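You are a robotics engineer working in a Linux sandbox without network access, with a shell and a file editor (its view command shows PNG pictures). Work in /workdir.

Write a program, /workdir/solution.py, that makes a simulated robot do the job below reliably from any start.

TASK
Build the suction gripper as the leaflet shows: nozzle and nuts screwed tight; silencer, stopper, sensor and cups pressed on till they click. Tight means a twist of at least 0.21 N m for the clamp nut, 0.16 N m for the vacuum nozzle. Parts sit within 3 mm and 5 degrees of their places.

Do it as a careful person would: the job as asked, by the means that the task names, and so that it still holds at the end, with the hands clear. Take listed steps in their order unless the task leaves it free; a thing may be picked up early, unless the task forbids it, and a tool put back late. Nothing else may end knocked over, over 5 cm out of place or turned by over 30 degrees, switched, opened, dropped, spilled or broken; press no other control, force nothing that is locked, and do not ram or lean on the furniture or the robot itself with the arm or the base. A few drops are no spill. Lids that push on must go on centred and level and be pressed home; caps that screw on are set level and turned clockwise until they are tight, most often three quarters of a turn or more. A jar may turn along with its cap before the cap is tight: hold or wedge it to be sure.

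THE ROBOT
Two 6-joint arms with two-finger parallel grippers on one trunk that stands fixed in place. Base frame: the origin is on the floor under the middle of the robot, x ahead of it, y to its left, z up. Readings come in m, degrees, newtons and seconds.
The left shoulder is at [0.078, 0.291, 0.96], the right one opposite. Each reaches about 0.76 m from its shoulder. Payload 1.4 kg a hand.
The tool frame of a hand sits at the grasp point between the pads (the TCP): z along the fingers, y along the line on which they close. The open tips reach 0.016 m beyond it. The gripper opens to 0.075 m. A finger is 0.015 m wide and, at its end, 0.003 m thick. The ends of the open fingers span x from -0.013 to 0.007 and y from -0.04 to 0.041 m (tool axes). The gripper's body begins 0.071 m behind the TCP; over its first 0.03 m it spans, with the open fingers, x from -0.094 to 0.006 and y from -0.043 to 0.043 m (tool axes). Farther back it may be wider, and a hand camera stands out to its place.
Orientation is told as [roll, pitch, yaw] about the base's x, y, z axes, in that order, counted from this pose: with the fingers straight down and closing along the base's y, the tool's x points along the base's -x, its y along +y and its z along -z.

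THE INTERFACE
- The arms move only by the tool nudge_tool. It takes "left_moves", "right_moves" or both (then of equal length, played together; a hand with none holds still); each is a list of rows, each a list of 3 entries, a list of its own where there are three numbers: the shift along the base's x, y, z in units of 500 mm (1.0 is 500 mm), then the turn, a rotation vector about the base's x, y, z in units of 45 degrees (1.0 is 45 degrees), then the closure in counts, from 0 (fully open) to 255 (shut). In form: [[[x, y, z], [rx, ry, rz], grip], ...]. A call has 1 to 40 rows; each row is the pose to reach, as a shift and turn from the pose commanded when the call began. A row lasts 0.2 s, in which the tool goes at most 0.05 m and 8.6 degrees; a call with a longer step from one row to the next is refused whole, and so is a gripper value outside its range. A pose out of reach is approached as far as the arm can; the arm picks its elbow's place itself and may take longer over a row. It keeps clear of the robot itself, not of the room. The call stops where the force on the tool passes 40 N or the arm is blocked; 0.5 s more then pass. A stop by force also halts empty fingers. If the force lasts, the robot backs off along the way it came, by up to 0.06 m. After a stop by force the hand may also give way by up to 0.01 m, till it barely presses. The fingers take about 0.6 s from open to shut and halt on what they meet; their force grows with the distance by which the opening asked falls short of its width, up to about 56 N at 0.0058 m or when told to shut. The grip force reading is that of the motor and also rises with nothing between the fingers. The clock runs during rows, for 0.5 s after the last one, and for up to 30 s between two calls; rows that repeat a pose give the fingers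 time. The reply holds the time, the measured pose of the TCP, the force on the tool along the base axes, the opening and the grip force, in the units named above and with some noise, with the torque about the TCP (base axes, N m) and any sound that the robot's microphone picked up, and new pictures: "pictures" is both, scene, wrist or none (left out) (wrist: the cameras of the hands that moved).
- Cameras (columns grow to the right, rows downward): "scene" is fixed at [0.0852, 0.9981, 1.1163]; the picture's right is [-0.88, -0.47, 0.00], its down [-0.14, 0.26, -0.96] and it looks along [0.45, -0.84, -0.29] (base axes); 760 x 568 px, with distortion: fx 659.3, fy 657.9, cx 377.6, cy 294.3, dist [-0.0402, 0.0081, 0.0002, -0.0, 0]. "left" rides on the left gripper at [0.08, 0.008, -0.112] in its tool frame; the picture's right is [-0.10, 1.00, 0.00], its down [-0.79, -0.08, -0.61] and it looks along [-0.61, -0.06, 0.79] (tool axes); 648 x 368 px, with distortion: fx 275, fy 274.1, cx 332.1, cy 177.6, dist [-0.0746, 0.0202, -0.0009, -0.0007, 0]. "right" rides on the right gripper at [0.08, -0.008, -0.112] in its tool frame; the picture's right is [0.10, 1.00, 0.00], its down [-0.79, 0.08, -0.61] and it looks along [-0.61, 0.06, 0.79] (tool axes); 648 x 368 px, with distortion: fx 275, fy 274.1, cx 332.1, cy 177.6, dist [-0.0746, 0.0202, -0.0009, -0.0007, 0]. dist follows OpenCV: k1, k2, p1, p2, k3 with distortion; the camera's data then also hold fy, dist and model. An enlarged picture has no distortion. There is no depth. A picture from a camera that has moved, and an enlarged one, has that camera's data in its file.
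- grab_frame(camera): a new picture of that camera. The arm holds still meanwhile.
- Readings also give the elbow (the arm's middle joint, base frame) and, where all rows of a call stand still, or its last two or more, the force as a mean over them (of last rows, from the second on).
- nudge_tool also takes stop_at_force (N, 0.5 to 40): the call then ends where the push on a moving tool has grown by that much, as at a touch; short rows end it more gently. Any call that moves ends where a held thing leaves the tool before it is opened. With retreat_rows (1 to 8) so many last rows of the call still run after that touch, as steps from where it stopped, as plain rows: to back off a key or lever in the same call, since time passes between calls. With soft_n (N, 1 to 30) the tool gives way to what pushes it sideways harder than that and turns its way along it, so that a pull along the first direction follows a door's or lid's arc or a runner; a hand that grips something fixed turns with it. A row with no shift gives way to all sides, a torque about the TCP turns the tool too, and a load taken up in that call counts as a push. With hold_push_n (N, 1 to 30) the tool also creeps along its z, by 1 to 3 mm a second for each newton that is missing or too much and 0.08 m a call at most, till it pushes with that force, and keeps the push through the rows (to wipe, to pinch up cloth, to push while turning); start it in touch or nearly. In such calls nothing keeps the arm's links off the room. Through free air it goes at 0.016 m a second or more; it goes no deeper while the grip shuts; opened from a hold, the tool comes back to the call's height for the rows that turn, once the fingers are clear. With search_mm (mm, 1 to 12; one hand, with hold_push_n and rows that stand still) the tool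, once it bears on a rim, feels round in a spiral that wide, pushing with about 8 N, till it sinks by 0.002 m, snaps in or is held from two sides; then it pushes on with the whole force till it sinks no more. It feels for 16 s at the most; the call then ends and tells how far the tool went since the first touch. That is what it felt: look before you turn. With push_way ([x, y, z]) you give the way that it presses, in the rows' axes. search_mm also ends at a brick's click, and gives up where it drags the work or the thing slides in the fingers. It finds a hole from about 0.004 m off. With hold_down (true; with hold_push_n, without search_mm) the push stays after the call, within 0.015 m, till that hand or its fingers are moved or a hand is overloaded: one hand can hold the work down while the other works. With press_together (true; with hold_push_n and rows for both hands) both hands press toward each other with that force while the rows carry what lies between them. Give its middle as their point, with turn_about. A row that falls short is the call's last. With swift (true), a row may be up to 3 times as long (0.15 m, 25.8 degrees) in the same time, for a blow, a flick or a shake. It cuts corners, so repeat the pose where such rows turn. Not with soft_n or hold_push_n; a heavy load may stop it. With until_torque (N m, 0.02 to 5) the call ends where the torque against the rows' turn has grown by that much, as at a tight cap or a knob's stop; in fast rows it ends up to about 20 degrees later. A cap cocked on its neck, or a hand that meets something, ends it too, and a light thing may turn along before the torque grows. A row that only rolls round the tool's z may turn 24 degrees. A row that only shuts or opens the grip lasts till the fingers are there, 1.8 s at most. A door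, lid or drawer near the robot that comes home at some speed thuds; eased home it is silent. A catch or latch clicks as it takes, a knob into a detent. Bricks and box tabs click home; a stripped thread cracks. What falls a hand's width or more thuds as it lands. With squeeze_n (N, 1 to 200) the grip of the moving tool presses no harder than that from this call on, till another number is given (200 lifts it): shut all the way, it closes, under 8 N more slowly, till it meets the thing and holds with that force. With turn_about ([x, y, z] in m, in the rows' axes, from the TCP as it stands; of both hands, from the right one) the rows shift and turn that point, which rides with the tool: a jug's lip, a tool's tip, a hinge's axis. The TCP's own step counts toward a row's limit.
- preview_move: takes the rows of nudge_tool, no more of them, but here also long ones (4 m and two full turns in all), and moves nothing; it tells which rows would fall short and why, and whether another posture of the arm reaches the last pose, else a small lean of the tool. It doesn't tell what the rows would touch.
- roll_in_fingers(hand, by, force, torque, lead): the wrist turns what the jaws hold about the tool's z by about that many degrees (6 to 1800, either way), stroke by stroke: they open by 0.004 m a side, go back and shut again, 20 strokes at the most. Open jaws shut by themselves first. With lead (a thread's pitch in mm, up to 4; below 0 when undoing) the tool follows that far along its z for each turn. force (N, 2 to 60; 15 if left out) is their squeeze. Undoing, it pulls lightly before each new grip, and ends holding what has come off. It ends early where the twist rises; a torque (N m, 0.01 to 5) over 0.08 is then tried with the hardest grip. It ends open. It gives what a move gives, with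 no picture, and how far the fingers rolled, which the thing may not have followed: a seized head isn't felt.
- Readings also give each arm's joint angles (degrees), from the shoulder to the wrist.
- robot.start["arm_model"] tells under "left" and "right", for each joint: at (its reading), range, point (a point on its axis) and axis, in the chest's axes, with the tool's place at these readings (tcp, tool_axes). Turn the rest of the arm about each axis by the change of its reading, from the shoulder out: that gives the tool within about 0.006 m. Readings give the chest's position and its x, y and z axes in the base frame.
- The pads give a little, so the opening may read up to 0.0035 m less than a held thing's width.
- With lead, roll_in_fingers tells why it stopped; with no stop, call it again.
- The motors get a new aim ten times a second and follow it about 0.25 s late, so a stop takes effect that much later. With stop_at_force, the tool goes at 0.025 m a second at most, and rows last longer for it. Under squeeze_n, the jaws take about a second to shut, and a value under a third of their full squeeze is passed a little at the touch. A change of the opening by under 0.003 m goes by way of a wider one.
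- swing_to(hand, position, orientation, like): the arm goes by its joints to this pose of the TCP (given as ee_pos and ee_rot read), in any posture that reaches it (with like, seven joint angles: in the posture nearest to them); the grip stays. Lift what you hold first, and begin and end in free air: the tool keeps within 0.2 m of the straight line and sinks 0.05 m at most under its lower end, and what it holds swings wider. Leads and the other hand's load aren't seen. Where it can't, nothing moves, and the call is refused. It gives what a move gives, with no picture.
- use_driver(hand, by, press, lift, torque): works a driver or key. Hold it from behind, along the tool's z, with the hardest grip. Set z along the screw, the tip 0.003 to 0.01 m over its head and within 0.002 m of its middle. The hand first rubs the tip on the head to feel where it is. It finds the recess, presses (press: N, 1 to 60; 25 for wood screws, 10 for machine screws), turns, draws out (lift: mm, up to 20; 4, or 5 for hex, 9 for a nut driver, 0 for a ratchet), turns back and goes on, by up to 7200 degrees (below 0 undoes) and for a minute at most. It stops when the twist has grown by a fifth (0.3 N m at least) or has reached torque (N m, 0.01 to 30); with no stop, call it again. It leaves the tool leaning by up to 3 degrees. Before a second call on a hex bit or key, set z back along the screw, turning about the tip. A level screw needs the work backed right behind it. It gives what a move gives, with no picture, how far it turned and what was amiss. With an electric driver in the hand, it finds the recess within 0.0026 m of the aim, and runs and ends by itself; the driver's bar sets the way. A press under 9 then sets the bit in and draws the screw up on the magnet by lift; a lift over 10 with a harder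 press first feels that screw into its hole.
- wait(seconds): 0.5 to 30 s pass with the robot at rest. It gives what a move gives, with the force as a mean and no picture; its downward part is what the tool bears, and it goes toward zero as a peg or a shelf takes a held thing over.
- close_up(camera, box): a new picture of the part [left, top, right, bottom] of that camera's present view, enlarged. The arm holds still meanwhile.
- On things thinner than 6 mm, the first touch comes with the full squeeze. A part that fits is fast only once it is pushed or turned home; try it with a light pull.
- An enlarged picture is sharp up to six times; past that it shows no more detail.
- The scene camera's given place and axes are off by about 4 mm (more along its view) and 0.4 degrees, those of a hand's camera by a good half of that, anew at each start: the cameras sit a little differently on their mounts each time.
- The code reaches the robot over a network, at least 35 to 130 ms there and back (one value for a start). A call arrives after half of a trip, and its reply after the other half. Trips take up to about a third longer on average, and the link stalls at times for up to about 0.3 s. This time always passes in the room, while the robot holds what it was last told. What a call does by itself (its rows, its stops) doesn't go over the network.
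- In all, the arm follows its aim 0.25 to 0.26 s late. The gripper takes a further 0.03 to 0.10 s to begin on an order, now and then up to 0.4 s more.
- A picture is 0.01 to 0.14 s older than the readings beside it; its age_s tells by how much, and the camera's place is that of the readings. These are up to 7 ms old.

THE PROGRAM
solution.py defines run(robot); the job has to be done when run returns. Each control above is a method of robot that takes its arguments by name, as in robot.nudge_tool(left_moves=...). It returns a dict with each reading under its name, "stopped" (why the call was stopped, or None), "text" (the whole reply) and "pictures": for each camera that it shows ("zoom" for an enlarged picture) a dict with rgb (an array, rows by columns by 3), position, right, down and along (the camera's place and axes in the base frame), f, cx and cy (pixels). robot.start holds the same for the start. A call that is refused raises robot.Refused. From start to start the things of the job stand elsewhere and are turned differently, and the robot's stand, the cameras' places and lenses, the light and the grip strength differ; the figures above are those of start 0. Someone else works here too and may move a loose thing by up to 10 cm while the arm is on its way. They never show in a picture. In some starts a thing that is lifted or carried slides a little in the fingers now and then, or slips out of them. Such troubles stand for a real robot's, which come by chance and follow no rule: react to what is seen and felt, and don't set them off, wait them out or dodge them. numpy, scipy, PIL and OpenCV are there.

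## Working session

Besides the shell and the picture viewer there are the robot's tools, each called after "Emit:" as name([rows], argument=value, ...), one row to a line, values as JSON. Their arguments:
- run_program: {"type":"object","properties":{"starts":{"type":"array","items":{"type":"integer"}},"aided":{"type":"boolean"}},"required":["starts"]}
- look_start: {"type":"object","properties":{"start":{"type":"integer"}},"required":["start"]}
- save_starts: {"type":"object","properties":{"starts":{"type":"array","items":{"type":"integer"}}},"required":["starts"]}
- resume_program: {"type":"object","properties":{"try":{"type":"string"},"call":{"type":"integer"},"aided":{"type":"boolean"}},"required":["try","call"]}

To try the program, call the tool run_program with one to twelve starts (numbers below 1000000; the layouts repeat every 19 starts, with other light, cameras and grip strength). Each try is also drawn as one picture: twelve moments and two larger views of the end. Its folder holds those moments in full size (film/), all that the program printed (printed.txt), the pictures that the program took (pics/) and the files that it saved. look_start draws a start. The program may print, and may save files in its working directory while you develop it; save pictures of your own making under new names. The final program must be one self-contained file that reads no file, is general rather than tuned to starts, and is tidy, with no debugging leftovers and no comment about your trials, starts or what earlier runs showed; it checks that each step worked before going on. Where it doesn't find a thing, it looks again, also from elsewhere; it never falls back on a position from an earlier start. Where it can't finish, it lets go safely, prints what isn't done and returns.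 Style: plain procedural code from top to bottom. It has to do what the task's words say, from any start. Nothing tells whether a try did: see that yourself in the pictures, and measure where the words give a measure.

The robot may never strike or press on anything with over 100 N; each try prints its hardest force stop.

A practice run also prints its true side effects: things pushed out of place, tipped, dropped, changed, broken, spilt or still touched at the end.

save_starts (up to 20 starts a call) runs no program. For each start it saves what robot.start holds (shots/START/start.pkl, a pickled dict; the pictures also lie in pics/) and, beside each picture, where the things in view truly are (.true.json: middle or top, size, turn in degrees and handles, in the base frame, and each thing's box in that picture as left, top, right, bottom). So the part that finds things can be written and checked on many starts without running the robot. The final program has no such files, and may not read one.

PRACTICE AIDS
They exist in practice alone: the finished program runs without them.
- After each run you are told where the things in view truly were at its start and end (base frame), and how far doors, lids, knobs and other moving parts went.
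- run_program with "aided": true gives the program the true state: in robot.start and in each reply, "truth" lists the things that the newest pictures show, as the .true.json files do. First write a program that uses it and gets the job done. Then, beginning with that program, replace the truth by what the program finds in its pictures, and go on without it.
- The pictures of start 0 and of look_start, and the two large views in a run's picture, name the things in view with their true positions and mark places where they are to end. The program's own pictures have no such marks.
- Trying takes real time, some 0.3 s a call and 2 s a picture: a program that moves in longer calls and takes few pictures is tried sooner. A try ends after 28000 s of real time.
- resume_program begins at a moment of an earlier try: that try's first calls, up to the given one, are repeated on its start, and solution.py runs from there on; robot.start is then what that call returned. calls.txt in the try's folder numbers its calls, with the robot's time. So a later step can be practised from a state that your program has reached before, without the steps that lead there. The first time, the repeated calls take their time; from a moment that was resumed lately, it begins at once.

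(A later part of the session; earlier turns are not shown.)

```bash
cd /workdir && cat src/40_motion.py src/45_travel.py src/50_vision.py
```

```text
# ---------------------------------------------------------------- moving the soft arms

class Trouble(Exception):
    """A step has failed and has to be begun again."""


def take_readings(reply):
    for hand in HANDS:
        a, s = reply[hand + "_joint angles"], SIDE[hand]
        q = np.array([-s * a[0], a[1], a[3], a[4], s * (a[5] - 90), s * a[6]]) * DEG
        T, points, axes = chain(hand, q)
        read = pose(reply[hand + "_ee_pos"], Rotation.from_euler("xyz", reply[hand + "_ee_rot"], degrees=True).as_matrix() @ DOWN)
        rows = np.vstack([10 * np.cross(axes, T[:3, 3] - points).T, axes.T, np.eye(6)])
        miss = np.r_[difference(read, T) * [10, 10, 10, 1, 1, 1], np.zeros(6)]
        arms[hand].update(joints=q + np.linalg.lstsq(rows, miss, rcond=None)[0], opening=reply[hand + "_grip_width"])
    if reply.get("heard"):
        sounds.append(str(reply["heard"]))
        log("heard", reply["heard"])  #dbg
    return reply


def play(hand, commands, **options):
    """Sends motor aims, one a row."""
    arm = arms[hand]
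    arm["parked"] = False
    aims = [arm["command"]]
    for q in commands:
        step = difference(chain(hand, q)[0], chain(hand, aims[-1])[0])
        aims += list(np.linspace(aims[-1], q, int(max(norm(step[:3]) / 0.046, norm(step[3:]) / (8 * DEG))) + 2)[1:])
    for first in range(1, len(aims), 20):
        batch = aims[first:first + 20]
        start = chain(hand, arm["command"])[0]
        steps = [difference(chain(hand, q)[0], start) for q in batch]
        rows = [[(d[:3] / 0.5).tolist(), (d[3:] / (45 * DEG)).tolist(), arm["grip"]] for d in steps]
        reply = take_readings(robot.nudge_tool(**{hand + "_moves": rows}, **options))
        arm["command"] = batch[-1]
        robot.note(h=hand, cmd=batch[-1], q=arm["joints"], T=tool_pose(hand))  #dbg
        if reply["stopped"]:
            arm.update(command=arm["joints"], adrift=True)
            raise Trouble("the %s arm was stopped: %s" % (hand, reply["stopped"]))


def anchor(hand, q):
    """An absolute move in free air, after which the commanded pose is known again."""
    T, s, d = chain(hand, q)[0], SIDE[hand], q / DEG
    take_readings(robot.swing_to(hand=hand, position=T[:3, 3].tolist(),
                                 orientation=Rotation.from_matrix(T[:3, :3] @ DOWN).as_euler("xyz", degrees=True).tolist(),
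                                 like=np.array([-s * d[0], d[1], 0, d[2], d[3], 90 + s * d[4], s * d[5]]).tolist()))
    arms[hand].update(command=q, adrift=False)


def lead(hand, q, way):
    """How far the aim has to run ahead of joints that slide that way (-1 to 1); with 0 it leaves them at rest."""
    forward, back = arms[hand]["friction"] * (LAG + LAG_PER_BURDEN * np.abs(burden(q)))
    return (forward - back) / 2 + way * (forward + back) / 2


def bearing_down(hand, q, point):
    """How far the aim has to lie beyond the joints for each newton with which a point of the tool pushes down."""
    return jacobian(hand, q, apply(tool_pose(hand, q), point))[2] / -STIFFNESS


def follow(hand, path, speed=1.0, free=True, push=0.0):
    """Runs along motor angles, easing in and out. In free air it learns the joints' friction from where they end."""
    arm = arms[hand]
    path = np.vstack([arm["joints"], path])
    poses = [chain(hand, q)[0] for q in path]
    steps = np.array([difference(b, a) for a, b in zip(poses, poses[1:])])
    length = np.r_[0, np.cumsum(np.maximum(norm(steps[:, :3]) / 0.036, norm(steps[:, 3:]) / (7 * DEG)) + 1e-6)]
    count = int(length[-1] / speed) + 4
    pace = np.minimum(1, np.minimum(np.arange(1, count + 1) / 2.5, np.arange(count, 0, -1) / 4.5))
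    marks = np.r_[0, np.cumsum(pace)] / pace.sum() * length[-1]
    aims = np.stack([np.interp(marks, length, column) for column in path.T], 1)
    ways = np.tanh(np.diff(aims, axis=0) / pace[:, None] / (0.08 * DEG))
    rows = list(zip(aims[1:], ways)) + [(aims[-1], ways[-1]), (aims[-1], 0)]
    play(hand, [q + lead(hand, q, way) + (push and push * bearing_down(hand, q, PAD)) for q, way in rows])
    short = aims[-1] - arm["joints"]
    if np.abs(short).max() > 3 * DEG:
        arm["adrift"] = True
        log("adrift", hand, short / DEG, aims[-1] / DEG)  #dbg
    elif free:
        for j in np.flatnonzero(np.abs(ways[-3:].mean(0)) > 0.99):
            row = int(ways[-1, j] < 0)
            arm["friction"][row, j] = np.clip(arm["friction"][row, j] + 0.15 * short[j] / DEG * ways[-1, j], 0.5, 1.7)


def glide(hand, goal, speed=0.4, free=True):
    """Moves the tool along a straight line."""
    start = tool_pose(hand)
    step = difference(goal, start)
    q, room = solve(hand, np.array([nudged(start, step * s) for s in np.linspace(0, 1, 13)[1:]]))
    if room.min() < -5 * DEG:
        raise Trouble("out of the %s arm's reach" % hand)
    follow(hand, q, speed, free)


def inch(hand, change, boost):
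    """A small move of the joints: a ramp for those that go far enough to slide evenly, a pulse for the others."""
    q = arms[hand]["joints"]
    way, size = np.sign(change), np.abs(change)
    rest = lead(hand, q, 0)
    slide = lead(hand, q, way) + way * boost / 2
    pulse = rest + 1.5 * (slide - rest) + change / 0.45
    ramp_rows = [q + change / 2 + slide, q + change + slide, q + change + slide]
    pulse_rows = [q + rest, q + pulse, q + rest]
    play(hand, [np.where(size > 0.4 * DEG, a, b) for a, b in zip(ramp_rows, pulse_rows)] + [q + change + rest])
    return arms[hand]["joints"] - q


def correction(hand, goal, point, tolerance):
    """The least change of the joints that brings a point of the tool to where the goal has it, and the miss in tolerances."""
    T = tool_pose(hand)
    miss = np.r_[apply(goal, point) - apply(T, point), difference(goal, T)[3:]] / tolerance
    J = jacobian(hand, arms[hand]["joints"], apply(T, point)) / tolerance[:, None]
    ease = np.array([0.2, 0.3, 0.3, 1.2, 1.2, 1.2]) * DEG * max(1, norm(miss) / 2)
    used = np.ones(6)
    for _ in range(3):
        change = np.linalg.solve((J * used).T @ (J * used) + np.diag(ease ** -2), (J * used).T @ miss)
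        used = np.abs(change) > np.array([0.1, 0.1, 0.15, 0.03, 0.03, 0.12]) * DEG
    return change * used, max(norm(miss[:2]), np.abs(miss[2:]).max())


def settle(hand, goal, point, across=0.4 * MM, height=1.2 * MM, tilt=0.8 * DEG):
    """Works the tool to the goal against the joints' stiction, each joint pushed harder or softer by how it answered."""
    tolerance, boost = np.array([across, across, height, tilt, tilt, tilt]), np.zeros(6)
    for attempt in range(16):
        change, miss = correction(hand, goal, point, tolerance)
        if miss < 1 + attempt / 8:
            robot.note(settle=(attempt, miss, across))  #dbg
            return
        boost += np.clip((change - inch(hand, change, boost)) * np.sign(change), -0.3 * DEG, 0.15 * DEG)
    arms[hand]["adrift"] = True
    raise Trouble("the %s arm does not come to its place" % hand)


def set_grip(hand, opening, squeeze=200):
    arms[hand]["grip"] = int(np.clip(round(255 * (1 - opening / 0.075)), 0, 255))
    play(hand, [arms[hand]["command"]] * 2, squeeze_n=squeeze)


def press(hand, goal, point, forces):
    """Holds the tool toward the goal while a point of it pushes down with these forces, one a row."""
    q = solve(hand, goal)[0]
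    play(hand, [q + lead(hand, q, 0) + force * bearing_down(hand, q, point) for force in forces])


def relax(hand):
    q = arms[hand]["joints"]
    play(hand, np.linspace(arms[hand]["command"], q + lead(hand, q, 0), 4)[1:])


# ---------------------------------------------------------------- keeping clear

SAFE = BENCH + 0.09


def box_edges(x, y, z, step):
    axes = [np.linspace(a, b, int(abs(b - a) / step) + 2) for a, b in (x, y, z)]
    points = np.stack(np.meshgrid(*axes), -1).reshape(-1, 3)
    return points[((points == points.min(0)) | (points == points.max(0))).any(1)] * MM


def finger_cloud(opening):
    points = []
    for z in (15.5, 12, 8, 3, -3, -10, -18, -27, -38, -50, -62):
        far = np.interp(-z, [-15.5, -2, 9, 28, 62], [-3, -14, -23, -37, -60])
        thick = np.interp(-z, [-15.5, 13, 50, 62], [2.7, 7.3, 23.4, 29])
        points += [finger_point(x, t, z, side, opening) for x in np.linspace(far, 7.3, 4) for t in (0, thick) for side in (-1, 1)]
    return np.array(points)


BODY = {hand: np.vstack([box_edges((-94, 6), (-52, 52), (-68, -100), 22), box_edges((-80, -8), (-36, 36), (-125, -200), 30),
                         box_edges((62, 104), (8 * SIDE[hand] - 22, 8 * SIDE[hand] + 22), (-100, -140), 15),
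                         box_edges((0, 50), (-8, 8), (-118, -128), 20)]) for hand in HANDS}


def hand_cloud(hand, opening, load=None):
    """Points on a hand, and on what it holds: (kind, pose in the tool's frame)."""
    held = [apply(load[1], COARSE[load[0]])] if load else []
    return np.vstack([finger_cloud(opening), BODY[hand], *held])


def present_cloud(hand):
    part = arms[hand]["load"]
    return hand_cloud(hand, arms[hand]["opening"], part and (part["kind"], part["in hand"]))


def standing(*left_out):
    """Kind and pose of all parts that rest somewhere."""
    return [(part["kind"], part["pose"]) for part in parts
            if part["state"] not in ("held", "lost") and not any(part is other for other in left_out)]


def obstacles(*left_out):
    return cKDTree(np.vstack([bench["fixtures"]] + [apply(T, FINE[kind]) for kind, T in standing(*left_out)]))


def clearance(poses, cloud, tree, enough=0.02):
    """For each pose, how near a cloud of points comes to the obstacles."""
    points = apply_each(poses, cloud)
    near = points[..., 2] < tree.maxes[2] + enough
    distance = np.full(near.shape, enough)
    distance[near] = np.minimum(tree.query(points[near], distance_upper_bound=enough)[0], enough)
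    return distance.min(1)


def raised(hand, q, rise):
    """Motor angles that put the tool higher, leaning it no more than the joints require."""
    if rise <= 0:
        return q
    T = shifted(tool_pose(hand, q), UP * rise)
    across = np.cross(unit((T[:3, 3] - BASE[hand]) * [1, 1, 0]), UP)
    leans = np.arange(-30, 61, 2) * DEG
    options, room = solve(hand, np.array([nudged(T, np.r_[0, 0, 0, across * lean]) for lean in leans]))
    return np.clip(options[np.argmin(np.abs(leans) - 30 * np.minimum(room, 0))], LOWEST, HIGHEST)


def above(hand, T, rise):
    return tool_pose(hand, raised(hand, solve(hand, T)[0], rise))


def travel(hand, goal, safe=SAFE, speed=1.0):
    """Goes up to a safe height, across, and down to the goal."""
    arm, cloud = arms[hand], present_cloud(hand)

    def depth(q):
        return safe - apply(tool_pose(hand, q), cloud)[:, 2].min()

    def climb(q):
        return [raised(hand, q, depth(q) * share) for share in np.linspace(0, 1, 6)]

    if arm["adrift"] and depth(arm["joints"]) > -0.04:
        follow(hand, climb(arm["joints"]) + [raised(hand, arm["joints"], depth(arm["joints"]) + 0.05)], 0.5, free=False)
    if arm["adrift"]:
        anchor(hand, np.clip(arm["joints"], LOWEST, HIGHEST))
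    up, down = climb(arm["joints"]), climb(np.clip(solve(hand, goal)[0], LOWEST, HIGHEST))[::-1]
    follow(hand, up + [raised(hand, q, depth(q)) for q in np.linspace(up[-1], down[0], 12)] + down, speed)


def park(hand):
    """Folds an arm away to its own side."""
    if not arms[hand]["parked"]:
        travel(hand, tool_pose(hand, np.array([35 * SIDE[hand], 8, 105, 60, 0, 0]) * DEG))
        arms[hand]["parked"] = True


def viewpoint(hand, target, distance=0.22, lean=0, roll=0, safe=SAFE):
    """The tool pose nearest to these wishes (degrees) from which the hand's camera sees the target beyond the fingertips."""
    seat = camera_seat(hand, arms[hand]["calibration"])
    heading = bearing(hand, target)
    choices = np.array([(d, a, b) for d in distance + np.arange(0, 0.3, 0.02) for a in lean + np.arange(-30, 51, 5) for b in (roll, roll / 2)])
    poses = np.array([pose(target, hand_axes(heading, a * DEG) @ turn(UP * b * DEG)) @ pose(-apply(seat, [0, -0.3 * d, 0.95 * d])) for d, a, b in choices])
    points = apply_each(poses, present_cloud(hand))
    room = np.minimum(solve(hand, poses)[1] - 3 * DEG, 10 * np.minimum(points[..., 2].min(1) - safe, own_clearance(points)))
    cost = np.abs(choices - [distance, lean, roll]) @ [300, 1, 0.5] + 1e3 * (room < 0) * (1 - room)
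    return poses[cost.argmin()]


def own_clearance(points):
    """How far each set of points stays from the robot's platform."""
    return np.maximum(points[..., 0] - 0.16, points[..., 2] - 0.93).min(-1)


# ---------------------------------------------------------------- pictures

# Hue and its half range (degrees), and the least saturation, in the plane of log(red / green) and log(green / blue).
HUES = {"red": (8, 21, 0.5), "orange": (44, 15, 0.68), "brass": (70, 11, 0.55), "yellow": (85, 9, 0.62),
        "green": (140, 35, 0.22), "blue": (-135, 40, 0.18)}
ROUGHNESS = {"nut": 0.3 * MM, "nozzle": 0.25 * MM, "long": 0.18 * MM, "short": 0.18 * MM}
FINGER_SHADOW = [(7.3, 0, 15), (7.3, 2.7, 15), (7.7, 7.3, -13), (7.7, 23.5, -50), (7, 30, -62), (-45, 30, -66), (-62, 0, -64),
                 (-37, 0, -28), (-18, 0, -1), (-3, 0, 15.5)]


def ramp(x, low, high):
    return np.clip((x - low) / (high - low), 0, 1)


def tones(rgb):
    light = np.log(cv2.GaussianBlur(rgb.astype(np.float32), (0, 0), 0.9) + 8)
    return np.dstack([light[..., 0] - light[..., 1], light[..., 1] - light[..., 2], light.max(2)])


def likeness(tone, colour):
    """How well tones (white-balanced, with the bench's brightness as zero) fit a colour, from 0 to 1."""
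    a, b, value = tone[..., 0], tone[..., 1], tone[..., 2]
    strength = np.hypot(a, b)
    if colour in HUES:
        hue, spread, least = HUES[colour]
        return ramp(np.abs(wrapped(np.arctan2(b, a) - hue * DEG)) / DEG, spread + 4, spread - 4) * ramp(strength, 0.8 * least, 1.2 * least)
    if colour == "wood":
        return ramp(np.hypot((a - 0.18) / 0.075, (b - 0.29) / 0.15), 1.2, 0.8) * ramp(value, -1.3, -0.9)
    if colour == "black":
        return ramp(strength, 0.36, 0.2) * ramp(value, -0.3, -0.6)
    if colour == "any":
        return np.ones_like(a)
    return ramp(strength, 0.31, 0.17) * ramp(value, -1.0, -0.5)


def balance_white(hand):
    """The gripper's body, always in view, is neutral grey."""
    tone = tones(robot.start["pictures"][hand]["rgb"])
    tint = np.median(tone[325:345, 250:450], axis=(0, 1))
    wood = likeness((tone - tint) * [1, 1, 0], "wood") > 0.9
    arms[hand]["tint"] = np.array([tint[0], tint[1], np.median(tone[wood, 2]) if wood.any() else 5], np.float32)


def project(picture, points):
    x = apply(inverse(picture["pose"]), points)
    return x[..., :2] / np.maximum(x[..., 2:], 0.005) * picture["f"] + picture["centre"]


def in_frame(picture, uv, border=3):
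    return ((uv > border) & (uv < np.array(picture["image"].shape[1::-1]) - 1 - border)).all(-1)


def sample(image, uv):
    return cv2.remap(image, uv.astype(np.float32), None, cv2.INTER_LINEAR, borderMode=cv2.BORDER_REPLICATE)


def hand_mask(picture):
    """Where the hand's own fingers (1) and body (2) stand in its picture."""
    mask = np.zeros(picture["image"].shape[:2], np.uint8)
    opening = picture["opening"]
    areas = [(1, [finger_point(*p, side, opening) for p in FINGER_SHADOW]) for side in (-1, 1)]
    wide = max(0.06, opening / 2 + 0.031)
    areas.append((2, [[0.006, -wide, -0.062], [0.006, wide, -0.062], [0.006, wide, -0.13], [0.006, -wide, -0.13]]))
    for label, corners in areas:
        uv = project(picture, apply(picture["tool"], corners)).astype(np.int32)
        cv2.fillPoly(mask, [uv], label)
        cv2.polylines(mask, [uv], True, label, int(4 + picture["f"] / 60))
    return mask


def develop(hand, shot, q, opening):
    tool = tool_pose(hand, q)
    calibration = arms[hand]["calibration"]
    picture = dict(hand=hand, joints=q, tool=tool, opening=opening, pose=tool @ camera_seat(hand, calibration),
                   f=shot["f"] * (1 + calibration[15]), centre=np.array([shot["cx"], shot["cy"]]),
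                   image=16 * np.sqrt(cv2.GaussianBlur(shot["rgb"].astype(np.float32), (0, 0), 0.7) + 4),
                   tone=tones(shot["rgb"]) - arms[hand]["tint"])
    picture["mask"] = hand_mask(picture)
    picture["rgb"] = shot["rgb"]; picture["call"] = len(robot.log) - 1  #dbg
    return picture


def snap(hand, target=None, size=None):
    """A picture from a hand's camera: all of its view, or as much as shows that size round the target."""
    lens, arm = robot.start["pictures"][hand], arms[hand]
    whole = np.array(lens["rgb"].shape[1::-1], float)
    middle, half = whole / 2, whole / 2
    if target is not None:
        x = apply(inverse(tool_pose(hand) @ camera_seat(hand, arm["calibration"])), target)
        x[2] = max(x[2], 0.02)
        slope = x[:2] / x[2]
        half = whole / 2 * np.clip(size * lens["f"] * norm(x) / x[2] ** 2 / whole[1], 1 / 6, 1)
        distortion = np.polyval([lens["dist"][1], lens["dist"][0], 1], min(slope @ slope, 2))
        middle = np.clip(slope * distortion * lens["f"] + [lens["cx"], lens["cy"]], half, whole - half)
    reply = robot.close_up(camera=hand, box=np.rint(np.r_[middle - half, middle + half]).astype(int).tolist())
    return develop(hand, reply["pictures"]["zoom"], arm["joints"], arm["opening"])


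# ---------------------------------------------------------------- fitting shapes to pictures

def fingertip_outline(opening):
    rows = []
    for side in (-1, 1):
        for a, b, out, count in (((7.3, 2.9, 12.5), (7.8, 7.0, -11.5), (0, side, 0), 24), ((7.3, 0.3, 15.1), (7.3, 1.9, 15.3), (1, 0, 1), 12)):
            a, b = finger_point(*a, side, opening), finger_point(*b, side, opening)
            rows += [[a + (b - a) * s, unit(b - a), out] for s in np.linspace(0, 1, count)]
    return np.array(rows), np.array(["black"] * len(rows))


def visible_edges(picture, kind, T, others=()):
    """A part's edge points that the picture should show: place on the part, pixel, outward normal and colour."""
    eye = picture["pose"][:3, 3]
    rows, colours = fingertip_outline(picture["opening"]) if kind == "fingers" else outline(kind, apply(inverse(T), eye))
    points = apply(T, rows[:, 0])
    uv = project(picture, points)
    keep = in_frame(picture, uv)
    if kind != "fingers":
        label = picture["mask"][uv[keep, 1].astype(int), uv[keep, 0].astype(int)]
        between = np.abs(apply(inverse(picture["tool"]), points[keep])[:, 1]) < picture["opening"] / 2 - 0.5 * MM
        keep[keep] = (label == 0) | ((label == 1) & between & (picture["opening"] > 0.012))
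        keep[keep] = ~hidden(points[keep], eye, [(kind, T), *others])
    along, out = (project(picture, points + 1e-4 * rows[:, k] @ T[:3, :3].T) - uv for k in (1, 2))
    normals = unit(along)[:, ::-1] * [1, -1]
    normals *= np.where((out * normals).sum(1) < 0, -1, 1)[:, None]
    return rows[keep, 0], uv[keep], normals[keep], colours[keep]


def nearest_edges(picture, uv, normals, colours, reach):
    """For each edge point the offset along its normal to the likeliest edge in the picture, and how much to trust it."""
    step = max(0.5, reach / 16)
    offsets = np.arange(-reach - 4 * step - 2, reach + 2.01 * step, step)
    line = uv[:, None] + normals[:, None] * offsets[:, None]
    aside = (normals[:, ::-1] * [1.5, -1.5])[:, None]
    values = sum(sample(picture["image"], line + k * aside) for k in (-1, 0, 1)) / 3
    slope = np.pad(norm(values[:, 2:] - values[:, :-2]) / (2 * step), ((0, 0), (1, 1)), mode="edge")
    tone = sample(picture["tone"], line - 2.5 * normals[:, None])
    fits = np.zeros(slope.shape)
    for colour in set(colours):
        fits[colours == colour] = likeness(tone[colours == colour], colour)
    peak = (slope >= np.roll(slope, 1, 1)) & (slope > np.roll(slope, -1, 1)) & (np.abs(offsets) <= reach)
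    score = peak * slope / (slope + 8) * (0.35 + fits) * np.exp(-(offsets / reach) ** 2)
    i, j = np.arange(len(uv)), np.clip(score.argmax(1), 1, len(offsets) - 2)
    a, b, c = slope[i, j - 1], slope[i, j], slope[i, j + 1]
    offset = offsets[j] + step / 2 * np.clip((c - a) / (2 * b - a - c + 1e-6), -1, 1)
    return offset, peak[i, j] * ramp(b, 2, 6) * (0.4 + 0.6 * fits[i, j])


def pixel_size(picture, T):
    return max(apply(inverse(picture["pose"]), T[:3, 3])[2], 0.02) / picture["f"]


def refine(picture, kind, T, prior, spread, axes=np.eye(3), others=(), reaches=(9, 6, 4, 3, 2.5)):
    """Draws a pose onto the picture's edges, within the spread (along the axes) of the prior. Also gives the share of edges met."""
    basis = np.kron(np.eye(2), axes)
    stiffness = basis @ np.diag(np.asarray(spread) ** -2.0) @ basis.T
    rough = max(0.55, ROUGHNESS.get(kind, 0.1 * MM) / pixel_size(picture, T))
    for reach in reaches:
        points, uv, normals, colours = visible_edges(picture, kind, T, others)
        if len(uv) < 25:
            return T, 0.0
        offset, trust = nearest_edges(picture, uv, normals, colours, reach + rough)
        goal = uv + normals * offset[:, None]
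        scale = max(rough, reach / 4)
        for _ in range(3):
            world = apply(T, points)
            miss = ((goal - project(picture, world)) * normals).sum(1)
            x = apply(inverse(picture["pose"]), world)
            pull = np.c_[normals, -(normals * x[:, :2]).sum(1) / x[:, 2]] * picture["f"] / x[:, 2:] @ picture["pose"][:3, :3].T
            J = np.c_[pull, np.cross(world - T[:3, 3], pull)]
            weight = trust / (1 + (miss / (2 * scale)) ** 2) ** 2 / (2 * scale) ** 2
            weight *= np.where(np.abs(points[:, 2]) < 0.1 * MM, 0.3, 1)
            T = nudged(T, np.linalg.solve(J.T * weight @ J + stiffness, J.T @ (weight * miss) + stiffness @ difference(prior, T)))
    return T, (trust * ramp(np.abs(miss), 2.5 * rough, 1.5 * rough)).sum() / (len(uv) + 5)


def middle_of(kind):
    return np.array([POST.get(kind, 0) * MM / 2, 0, SHAPES[kind][0]["profile"][-1, 1] * 0.6])


def search(picture, kind, guesses, span, others=()):
    """Slides each guess across the picture by up to the span (m), at its own height; the best matches come first."""
    shrink = int(np.clip(round((2.0 if kind == "hub" else 0.9) * MM / pixel_size(picture, guesses[0])), 1, 6))
    image, tone = (cv2.resize(picture[key], None, fx=1 / shrink, fy=1 / shrink, interpolation=cv2.INTER_AREA) for key in ("image", "tone"))
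    gx, gy = cv2.Sobel(image, -1, 1, 0) / 8, cv2.Sobel(image, -1, 0, 1) / 8
    xx, xy, yy = (gx * gx).sum(2), (gx * gy).sum(2), (gy * gy).sum(2)
    m = int(min(span / pixel_size(picture, guesses[0]) / shrink, 70)) + 1
    maps, fits, found = {}, {}, []
    for T in guesses:
        _, uv, normals, colours = visible_edges(picture, kind, T, others)
        every = len(uv) // 250 + 1
        cells = np.rint((uv + 0.5) / shrink - 0.5).astype(int)
        headings = np.rint(np.arctan2(normals[:, 1], normals[:, 0]) * 10 / np.pi).astype(int) % 20
        total = np.zeros((2 * m + 1, 2 * m + 1), np.float32)
        for (x, y), heading, colour in zip(cells[::every], headings[::every], colours[::every]):
            if (heading, colour) not in maps:
                c, s = np.cos(heading * np.pi / 10), np.sin(heading * np.pi / 10)
                if colour not in fits:
                    fits[colour] = likeness(tone, colour).astype(np.float32)
                within = cv2.warpAffine(fits[colour], np.array([[1, 0, 1.5 * c], [0, 1, 1.5 * s]]), tone.shape[1::-1])
                edge = ((c * c * xx + 2 * c * s * xy + s * s * yy) / (xx + yy + 10)) ** 2
                maps[heading, colour] = np.pad((edge * (0.3 + 0.7 * within)).astype(np.float32), (m, m + 2))
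            total += maps[heading, colour][y:y + 2 * m + 1, x:x + 2 * m + 1]
        y, x = np.unravel_index(total.argmax(), total.shape)
        middle = T[:3, 3] if kind == "fingers" else apply(T, middle_of(kind))
        moved = on_level(picture, project(picture, middle) + np.array([x - m, y - m]) * shrink, middle[2])
        found.append((total.max() / (len(cells[::every]) + 15), shifted(T, moved - middle)))
    return [T for _, T in sorted(found, key=lambda item: -item[0])]


def on_level(picture, uv, height):
    """Where the ray through a pixel meets a level plane."""
    ray = picture["pose"][:3, :3] @ np.r_[(uv - picture["centre"]) / picture["f"], 1]
    eye = picture["pose"][:3, 3]
    return eye + ray * (height - eye[2]) / min(ray[2], -0.02)


def locate(picture, kind, guesses, span, height=2 * MM, tilt=1 * DEG, others=(), tries=2):
    """The pose, near one of the guesses, of a part that rests at about their height and tilt, and how well it fits."""
    spread = [0.02, 0.02, height, tilt, tilt, 10 * DEG]
    fitted = [refine(picture, kind, T, T, spread, others=others) for T in search(picture, kind, guesses, span, others)[:tries]]
    show(picture, kind, *max(fitted, key=lambda item: item[1]), others)  #dbg
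    return max(fitted, key=lambda item: item[1])
```

```bash
cd /workdir && cat src/60_calibration.py src/70_survey.py src/80_handling.py
```

```text
# ---------------------------------------------------------------- calibrating the arms on the hub plate

def as_seen(picture, T):
    """A pose in the camera's frame, at the lens's nominal focal length."""
    seen = inverse(picture["pose"]) @ T
    seen[2, 3] /= 1 + arms[picture["hand"]]["calibration"][15]
    return seen


def sight_fingers(hand):
    """Where the camera sees its own fingertips tells how it sits on the hand."""
    T = tool_pose(hand)
    picture = snap(hand, T[:3, 3], 0.063)
    along = picture["pose"][:3, 2]
    guesses = search(picture, "fingers", [shifted(T, along * step * MM) for step in (-9, -6, -3, 0, 3, 6, 9)], 0.01)
    spread = [0.01] * 3 + [0.3 * DEG] * 3
    found, quality = max((refine(picture, "fingers", G, G, spread) for G in guesses[:3]), key=lambda item: item[1])
    show(picture, "fingers", found, quality)  #dbg
    if quality > 0.5:
        sightings.append(dict(hand=hand, seen=as_seen(picture, found), stand=None))
    return quality > 0.5


def sighting_error(sighting, calibration, stand):
    hand, seen = sighting["hand"], sighting["seen"].copy()
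    seen[2, 3] *= 1 + calibration[15]
    in_tool = camera_seat(hand, calibration) @ seen
    if stand is None:
        return in_tool[:3, 3] / (0.3 * MM)
    T = chain(hand, sighting["joints"] + bend(sighting["joints"], calibration))[0] @ in_tool
    return difference(T, flat_pose(stand[0], stand[1], BENCH, stand[2])) / np.repeat([0.6 * MM, 0.2 * DEG], 3)


def calibrate():
    """Fits both arms' calibrations, and each place where the hub has stood, to all sightings so far."""
    size, stands = len(CALIBRATION_SPREAD), bench["stands"]
    x = np.concatenate([arms[hand]["calibration"] for hand in HANDS] + stands)
    prior = np.r_[np.tile(CALIBRATION_SPREAD, 2) ** -2, np.zeros(3 * len(stands))]
    for tolerance in (100, 20, 6, 4):
        A, b = np.diag(prior + 1e-3), -prior * x
        for sighting in sightings:
            slots = HANDS.index(sighting["hand"]) * size + np.arange(size)
            if sighting["stand"] is not None:
                slots = np.r_[slots, 2 * size + 3 * sighting["stand"] + np.arange(3)]
            errors = np.array([sighting_error(sighting, v[:size], v[size:] if len(v) > size else None)
                               for v in x[slots] + 1e-5 * np.eye(len(slots) + 1, len(slots), -1)])
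            J, weight = (errors[1:] - errors[0]) / 1e-5, 1 / (1 + (norm(errors[0]) / tolerance) ** 2) ** 2
            A[np.ix_(slots, slots)] += weight * J @ J.T
            b[slots] -= weight * J @ errors[0]
            sighting["error"] = errors[0]  #dbg
        x += np.linalg.solve(A, b)
    for k, hand in enumerate(HANDS):
        arms[hand]["calibration"] = x[k * size:(k + 1) * size]
    stands[:] = x[2 * size:].reshape(-1, 3)


def measure_hub(hand, T, rough):
    """A picture, the hub's pose by that picture alone, and the fit; rough as long as the arm is not yet calibrated."""
    picture = snap(hand, T[:3, 3], 0.24 if rough else 0.2)
    guesses = [T @ flat_pose(0, 0, z, yaw * DEG) for z in (-0.02, 0, 0.02) for yaw in (-8, 0, 8) if rough or z == yaw == 0]
    T, _ = locate(picture, "hub", guesses, 0.06 if rough else 0.025, height=0.03, tilt=6 * DEG)
    T, quality = refine(picture, "hub", T, T, [0.03] * 3 + [0.1] * 3)
    show(picture, "hub", T, quality)  #dbg
    return picture, T, quality


def sight_hub(hand, rough):
    hub = parts[0]
    picture, T, quality = measure_hub(hand, hub["pose"], rough)
    if quality > 0.68:
        sightings.append(dict(hand=hand, joints=picture["joints"], seen=as_seen(picture, T), stand=len(bench["stands"]) - 1))
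        calibrate()
        x, y, yaw = bench["stands"][-1]
        hub["pose"] = flat_pose(x, y, BENCH, yaw)
    return quality > 0.68


def study_hub(hand, views):
    """Looks at the hub from several postures, each given as distance, lean and roll."""
    park(OTHER[hand])
    good = 0
    for distance, lean, roll in views:
        rough = sum(sighting["hand"] == hand for sighting in sightings) < 4
        safe = SAFE + 0.02 * rough
        travel(hand, viewpoint(hand, parts[0]["pose"][:3, 3], distance, lean, roll, safe), safe)
        good += sight_hub(hand, rough)
    return good


# ---------------------------------------------------------------- finding things on the bench

CELL = 0.002
MAP_X, MAP_Y = np.arange(0.1, 1.0, CELL), np.arange(-0.85, 0.85, CELL)
MAP = lattice(MAP_X, MAP_Y).reshape(len(MAP_X), len(MAP_Y), 2)
NEEDED = {"long": 2, "short": 2, "cup": 4, "sensor": 1, "stopper": 1, "silencer": 1, "nut": 4, "nozzle": 1}
# What gives each part away from afar: a patch's colour, radius and height (mm).
PATCHES = {"long": ("blue", 11, 11), "short": ("green", 11, 11), "cup": ("orange", 17, 20), "sensor": ("yellow", 9, 53),
           "stopper": ("red", 9, 18), "silencer": ("brass", 9, 14), "nut": ("black", 12, 11), "nozzle": ("steel", 12, 16)}
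OVERVIEWS = [(0.5, 0.1), (0.68, 0.1), (0.68, 0.38), (0.5, 0.45), (0.31, 0.45), (0.31, 0.12)]


def room_at(points):
    """How far points on the bench are from its edge and from what is fixed on it."""
    i = np.clip(np.rint((points[..., 0] - MAP_X[0]) / CELL), 0, len(MAP_X) - 1).astype(int)
    j = np.clip(np.rint((points[..., 1] - MAP_Y[0]) / CELL), 0, len(MAP_Y) - 1).astype(int)
    return bench["room"][i, j]


def disc(radius):
    size = 2 * round(radius / CELL) + 1
    return cv2.getStructuringElement(cv2.MORPH_ELLIPSE, (size, size))


def plan_view(picture, colour, height):
    """How well each cell of the map, at that height over the bench, shows a colour, and whether it is in view."""
    uv = project(picture, np.dstack([MAP, np.full(MAP.shape[:2], BENCH + height)]))
    in_view = in_frame(picture, uv) & (sample(picture["mask"], uv) == 0) & (norm(MAP - picture["pose"][:2, 3]) < 0.5)
    return sample(likeness(picture["tone"], colour).astype(np.float32), uv) * in_view, in_view.astype(np.float32)


def patches(picture, colour, radius, height, most=10):
    """The places where a round patch of a colour stands out from its surroundings, clearest first."""
    shown, in_view = plan_view(picture, colour, height * MM)
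    core, wide = disc(radius * MM).astype(np.float32), disc(2.5 * radius * MM).astype(np.float32)
    score = cv2.filter2D(shown, -1, core / core.sum()) - cv2.filter2D(shown, -1, wide) / (cv2.filter2D(in_view, -1, wide) + 1)
    peaks = (score > 0.25) & (score >= cv2.dilate(score, disc(1.5 * radius * MM)))
    return [np.r_[place, BENCH + height * MM] for place in MAP[peaks][np.argsort(-score[peaks])[:most]]]


def overview(x, y, hand, roll=0):
    park(OTHER[hand])
    if arms[hand]["grip"] < 250:
        set_grip(hand, MM)
    travel(hand, viewpoint(hand, np.array([x, y, BENCH]), 0.34, -5, roll, SAFE + 0.03), SAFE + 0.02)
    return snap(hand)


def find_hub():
    """Knows the hub by its red and its yellow ring."""
    for hand in HANDS:
        for x, y in OVERVIEWS:
            picture = overview(x, y * SIDE[hand], hand)
            centres = []
            for colour in ("red", "yellow"):
                rings = cv2.dilate((plan_view(picture, colour, PLATE * MM)[0] > 0.15).astype(np.uint8), disc(0.01))
                centres.append(cv2.connectedComponentsWithStats(rings)[3][1:, ::-1] * CELL + MAP[0, 0])
            for red, yellow in ((red, yellow) for red in centres[0] for yellow in centres[1]):
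                if abs(norm(red - yellow) - 2 * RING_Y * MM) < 0.016:
                    T = flat_pose(*(red + yellow) / 2, BENCH, np.arctan2(yellow[0] - red[0], red[1] - yellow[1]))
                    found, quality = measure_hub(hand, T, rough=True)[1:]
                    if quality > 0.6:
                        return flat_pose(*found[:2, 3], BENCH, yaw_of(found))
    raise Trouble("the hub plate is not to be seen")


def lying_pose(kind):
    """How a round part rests on its side: on the edge of its outline that is nearest to its middle."""
    profile = np.vstack([part["profile"] for part in SHAPES[kind]])
    tilts = np.arange(50, 131) * DEG
    depth = (np.outer(np.sin(tilts), profile[:, 0]) - np.outer(np.cos(tilts), profile[:, 1])).max(1)
    k = np.argmin(depth + np.cos(tilts) * FINE[kind][:, 2].mean() + ramp(np.abs(tilts - np.pi / 2), 0, 1) * (kind != "cup"))
    return pose([0, 0, depth[k]], turn([0, tilts[k], 0]))


def identify(hand, kind, patch):
    """Tries a part standing, then lying, where a patch of its colour shows. Gives the best pose and how well it fits."""
    mark = np.array([POST.get(kind, 0) / 2, 0, PATCHES[kind][2]]) * MM
    picture = snap(hand, patch, size_of(kind) * 1.3 + 0.03)
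    span = 0.015 + mark[0]

    def guesses(rest, turns):
        place = on_level(picture, project(picture, patch), BENCH + apply(rest, mark)[2])
        return [shifted(spin @ rest, place - apply(spin @ rest, mark)) for spin in turns]

    best = locate(picture, kind, guesses(np.eye(4), TURNS if kind in POST else TURNS[:1]), span, others=standing())
    if best[1] < 0.7 and kind not in POST:
        lying = locate(picture, kind, guesses(lying_pose(kind), TURNS[::2]), span, 2 * MM, 6 * DEG, standing(), tries=3)
        best = lying if lying[1] > best[1] + 0.05 else best
    return best


def covered(picture, point):
    """Whether a known part stands at that point of the picture."""
    eye = picture["pose"][:3, 3]
    return any(norm(np.cross(apply(T, COARSE[kind]) - eye, unit(point - eye))).min() < 6 * MM for kind, T in standing())


def scan(x, y, hand, kinds, roll=0):
    """Looks over a stretch of the bench, and closely at all that may be a part of these kinds."""
    picture = overview(x, y, hand, roll)
    for kind in kinds:
        for patch in patches(picture, *PATCHES[kind]):
            if not covered(picture, patch):
                T, quality = identify(hand, kind, patch)
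                robot.note(cand=(kind, patch, T, quality))  #dbg
                if quality > 0.55:
                    parts.append(dict(kind=kind, pose=T, state="loose", quality=quality))
    return picture


# ---------------------------------------------------------------- picking up and putting down

# Where the pads may take each part, best first (mm): along it, height, width there, and whether it is round there.
GRIPS = {"nut": [(0, 10, 27.4, True)], "nozzle": [(0, 11, 27.2, True)], "silencer": [(0, 13, 18.4, True)],
         "stopper": [(0, 20, 18, True)], "cup": [(0, 22, 40, True)], "sensor": [(0, 28, 19, True), (0, 42, 19, True)],
         "long": [(18, 9.5, 25.5, False), (50, 9.5, 25.5, False), (POST["long"], 24, 14, True)],
         "short": [(18, 9.5, 25.5, False), (POST["short"], 24, 14, True)]}
TURNS = np.array([flat_pose(0, 0, 0, yaw) for yaw in np.arange(0, 360, 10) * DEG])
LEANS = (-30, -20, -10, 0, 7, 14, 21, 28, 35, 40, 44, 48, 52, 56)


def upright(T):
    return T[2, 2] > np.cos(15 * DEG)


def pinch(lean):
    """The tool's pose for a grip at the origin, heading along x. A leaning hand grips nearer to its tips."""
    return pose([0, 0, 0], hand_axes(0, lean * DEG)) @ pose(-PAD - ramp(lean, 0, 35) * np.array([2, 0, 2.5]) * MM)


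def effort(hand, poses, opening, tree):
    """A cost for each pose of the hand; infinite where it can't go."""
    q, room = solve(hand, poses)
    cost = np.full(len(poses), np.inf)
    ok = np.flatnonzero(room > 0)
    fingers = finger_cloud(opening)
    body, tips = apply_each(poses[ok], BODY[hand]), apply_each(poses[ok], fingers)
    ok = ok[(body[..., 2].min(1) > BENCH + 4 * MM) & (tips[..., 2].min(1) > BENCH + MM) & (own_clearance(body) > 0)]
    gaps = [clearance(pose(UP * rise) @ poses[ok], fingers, tree) for rise in (0, 0.012, 0.025)]
    gap = np.min(gaps + [clearance(poses[ok], BODY[hand], tree, 0.03) - 0.01], axis=0)
    cost[ok] = np.where(gap > 2 * MM, 0.012 / np.maximum(gap, MM), np.inf) + norm(q[ok, 4:]) ** 2 / 2 + 2 * ramp(room[ok], 10 * DEG, 0)
    return cost


def grasps(hand, part):
    """The ways in which a hand can take a part, easiest first."""
    T, tree, found = part["pose"], obstacles(part), []
    axis = T[:3, 0] if upright(T) or part["kind"] in POST else T[:3, 2]
    for rank, (along, height, width, is_round) in enumerate(GRIPS[part["kind"]]):
        place = flat_pose(*apply(T, [along * MM, 0, height * MM]), np.arctan2(axis[1], axis[0]))
        place[2, 3] = max(place[2, 3], BENCH + 9 * MM)
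        openings = np.array([width + 18, width + 7]) * MM
        for turns in [TURNS] if is_round and upright(T) else [TURNS[:1], TURNS[18:19]]:
            for lean in LEANS:
                poses = place @ turns @ pinch(lean)
                costs = np.array([effort(hand, poses, opening, tree) + extra for opening, extra in zip(openings, (0, 1.5))])
                k, best = np.unravel_index(costs.argmin(), costs.shape)
                if np.isfinite(costs.min()):
                    found.append(dict(hand=hand, hold=inverse(poses[best]) @ T, opening=openings[k], width=width * MM, lean=lean,
                                      rank=rank, cost=costs.min() + rank + abs(lean) / 10))
    return sorted(found, key=lambda grasp: grasp["cost"])


def size_of(kind):
    return np.ptp(FINE[kind], axis=0).max()


def relocate(part, T):
    """Notes a part's new pose; what is mounted moves with the hub."""
    for other in parts if part["kind"] == "hub" else []:
        if other["state"] == "mounted":
            other["pose"] = T @ inverse(part["pose"]) @ other["pose"]
    part["pose"] = T


def observe(hand, part, span):
    """Brings a resting part's pose up to date from the hand's camera, if it still lies within the span."""
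    kind, T, load = part["kind"], part["pose"], arms[hand]["load"]
    picture = snap(hand, apply(T, middle_of(kind)), min(size_of(kind), 0.16) + 2 * span + 0.015)
    turns = (0, -10, 10) if span > 0.009 and (kind in POST or kind == "hub" or not upright(T)) else (0,)
    guesses = [nudged(T @ pose(middle_of(kind)), np.r_[0, 0, 0, UP * yaw * DEG]) @ pose(-middle_of(kind)) for yaw in turns]
    others = standing(part) + ([(load["kind"], tool_pose(hand) @ load["in hand"])] if load else [])
    found, quality = locate(picture, kind, guesses, span, 1 * MM, (0.3 if upright(T) else 3) * DEG, others)
    log("  seen %s %.2f" % (kind, quality), mm(difference(found, T)))  #dbg
    if quality > 0.35:
        relocate(part, found if not upright(T) else flat_pose(*found[:3, 3], yaw_of(found if kind in POST or kind == "hub" else T)))
    return quality > 0.35


def look_at_load(hand):
    """Measures how the part sits between the fingers."""
    part, tool = arms[hand]["load"], tool_pose(hand)
    kind, T = part["kind"], tool @ part["in hand"]
    if arms[hand]["opening"] < 0.55 * part["width"]:
        raise Trouble("the %s is not between the fingers" % kind)
    picture = snap(hand, apply(T, middle_of(kind)), size_of(kind) + 0.025)
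    spread = np.array([3 * MM, 0.5 * MM, 1 * MM, 0.5 * DEG, 3 * DEG, 1 * DEG])
    found, quality = refine(picture, kind, T, T, spread, tool[:3, :3], reaches=(16, 10, 6, 4, 3, 2.5))
    show(picture, kind, found, quality)  #dbg
    log("  in hand %.2f" % quality, mm(difference(inverse(tool) @ found, part["in hand"])))  #dbg
    part["in hand"] = inverse(tool) @ found


def pick_up(part, grasp):
    hand, planned = grasp["hand"], part["pose"]

    def goal():
        return part["pose"] @ inverse(grasp["hold"])

    def look(span):
        if not observe(hand, part, span):
            part["state"] = "lost"
            raise Trouble("the %s is no longer where it was" % part["kind"])
        if norm(difference(part["pose"], planned) * np.repeat([1, 0.04], 3)) > 0.008:
            raise Trouble("the %s lies differently than planned" % part["kind"])

    log("pick", part["kind"], planned[:3, 3], {k: grasp[k] for k in ("hand", "lean", "rank")}, "%.1f" % grasp["cost"])  #dbg
    park(OTHER[hand])
    set_grip(hand, grasp["opening"])
    top = apply(planned, FINE[part["kind"]])[:, 2].max()
    tips = apply(goal(), finger_cloud(0))[:, 2].min()
    travel(hand, above(hand, goal(), SAFE - tips))
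    look(0.02)
    glide(hand, above(hand, goal(), top + 0.01 - tips))
    look(0.008)
    glide(hand, goal(), 0.25)
    settle(hand, goal(), PAD, 0.7 * MM, 1 * MM)
    set_grip(hand, 0)
    log("  width %.1f" % (arms[hand]["opening"] / MM), mm(difference(tool_pose(hand), goal())))  #dbg
    hold = inverse(tool_pose(hand)) @ part["pose"]
    hold[1, 3] = grasp["hold"][1, 3]
    part.update({"state": "held", "in hand": hold, "width": grasp["width"]})
    arms[hand]["load"] = part


def withdraw(hand):
    T = tool_pose(hand)
    glide(hand, above(hand, T, 0.03), 0.3, free=False)
    glide(hand, above(hand, T, max(0.05, SAFE + 0.015 - T[2, 3])), 0.8)


def let_go(hand, state):
    part = arms[hand]["load"]
    relax(hand)
    part.update(state=state, pose=tool_pose(hand) @ part["in hand"])
    arms[hand]["load"] = None
    set_grip(hand, part["width"] + 0.011)
    withdraw(hand)


def put_down(hand, place):
    part = arms[hand]["load"]
    yaw = yaw_of(place @ inverse(part["in hand"]) @ flat_pose(0, 0, 0, np.pi / 2))

    def goal(rise):
        T = place @ inverse(part["in hand"])
        return shifted(place, UP * rise) @ flat_pose(0, 0, 0, yaw - yaw_of(T @ flat_pose(0, 0, 0, np.pi / 2))) @ inverse(part["in hand"])

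    travel(hand, above(hand, goal(0), 0.025))
    look_at_load(hand)
    glide(hand, goal(0.003), 0.25, free=False)
    glide(hand, goal(-0.002), 0.15, free=False)
    let_go(hand, "loose")
    part["pose"] = place
    if not observe(hand, part, 0.015):
        part["state"] = "lost"
        raise Trouble("the %s did not stay where it was put" % part["kind"])


def bring(part, takers):
    """Stands a part on a free spot, as handy as can be for one of the takers: (hand, its heading on an arm)."""
    kind, here = part["kind"], part["pose"][:3, 3]
    tree = obstacles(part)
    crowd = cKDTree(np.vstack([tree.data[::5, :2], bench["reserved"]]))
    places = flat_poses(lattice(np.arange(0.24, 0.7, 0.02), np.arange(-0.6, 0.6, 0.02)), np.arange(0, 360, 20) * DEG)
    spine = apply_each(places, np.outer(np.linspace(0, POST.get(kind, 0) * MM, 4), [1, 0, 0]))
    room = np.minimum(crowd.query(spine[..., :2])[0], room_at(spine)).min(1) - FINE[kind][:, 1].max()
    spots, yaws = places[:, :3, 3], np.arctan2(places[:, 1, 0], places[:, 0, 0])
    unhandy = np.min([200 * np.maximum(np.abs(stretch(hand, spots) - 0.36) - 0.08, 0)
                      + (kind in POST) * 10 * np.maximum(np.abs(wrapped(yaws + heading - bearing(hand, spots))) - 1.3, 0)
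                      for hand, heading in takers], axis=0)
    cost = unhandy + 3 * norm(spots - here) + 3 * ramp(room, 0.055, 0.02) + np.where((room > 0.018), 0, np.inf)
    options = []
    for grasp in grasps("left", part) + grasps("right", part):
        poses = places @ inverse(grasp["hold"])
        ranked = np.argsort(np.where(solve(grasp["hand"], poses)[1] > 8 * DEG, cost, np.inf))[:200]
        total = cost[ranked] + effort(grasp["hand"], poses[ranked], grasp["width"] + 0.011, tree) + 2 * grasp["cost"]
        options.append((total.min(), grasp, places[ranked[total.argmin()]]))
    total, grasp, place = min(options, key=lambda option: option[0], default=(np.inf, None, None))
    if not np.isfinite(total):
        raise Trouble("no hand can take the %s" % kind)
    log("bring", kind, "to", place[:2, 3], "%.0f cost %.1f" % (yaw_of(place) / DEG, total))  #dbg
    pick_up(part, grasp)
    put_down(grasp["hand"], place)
```

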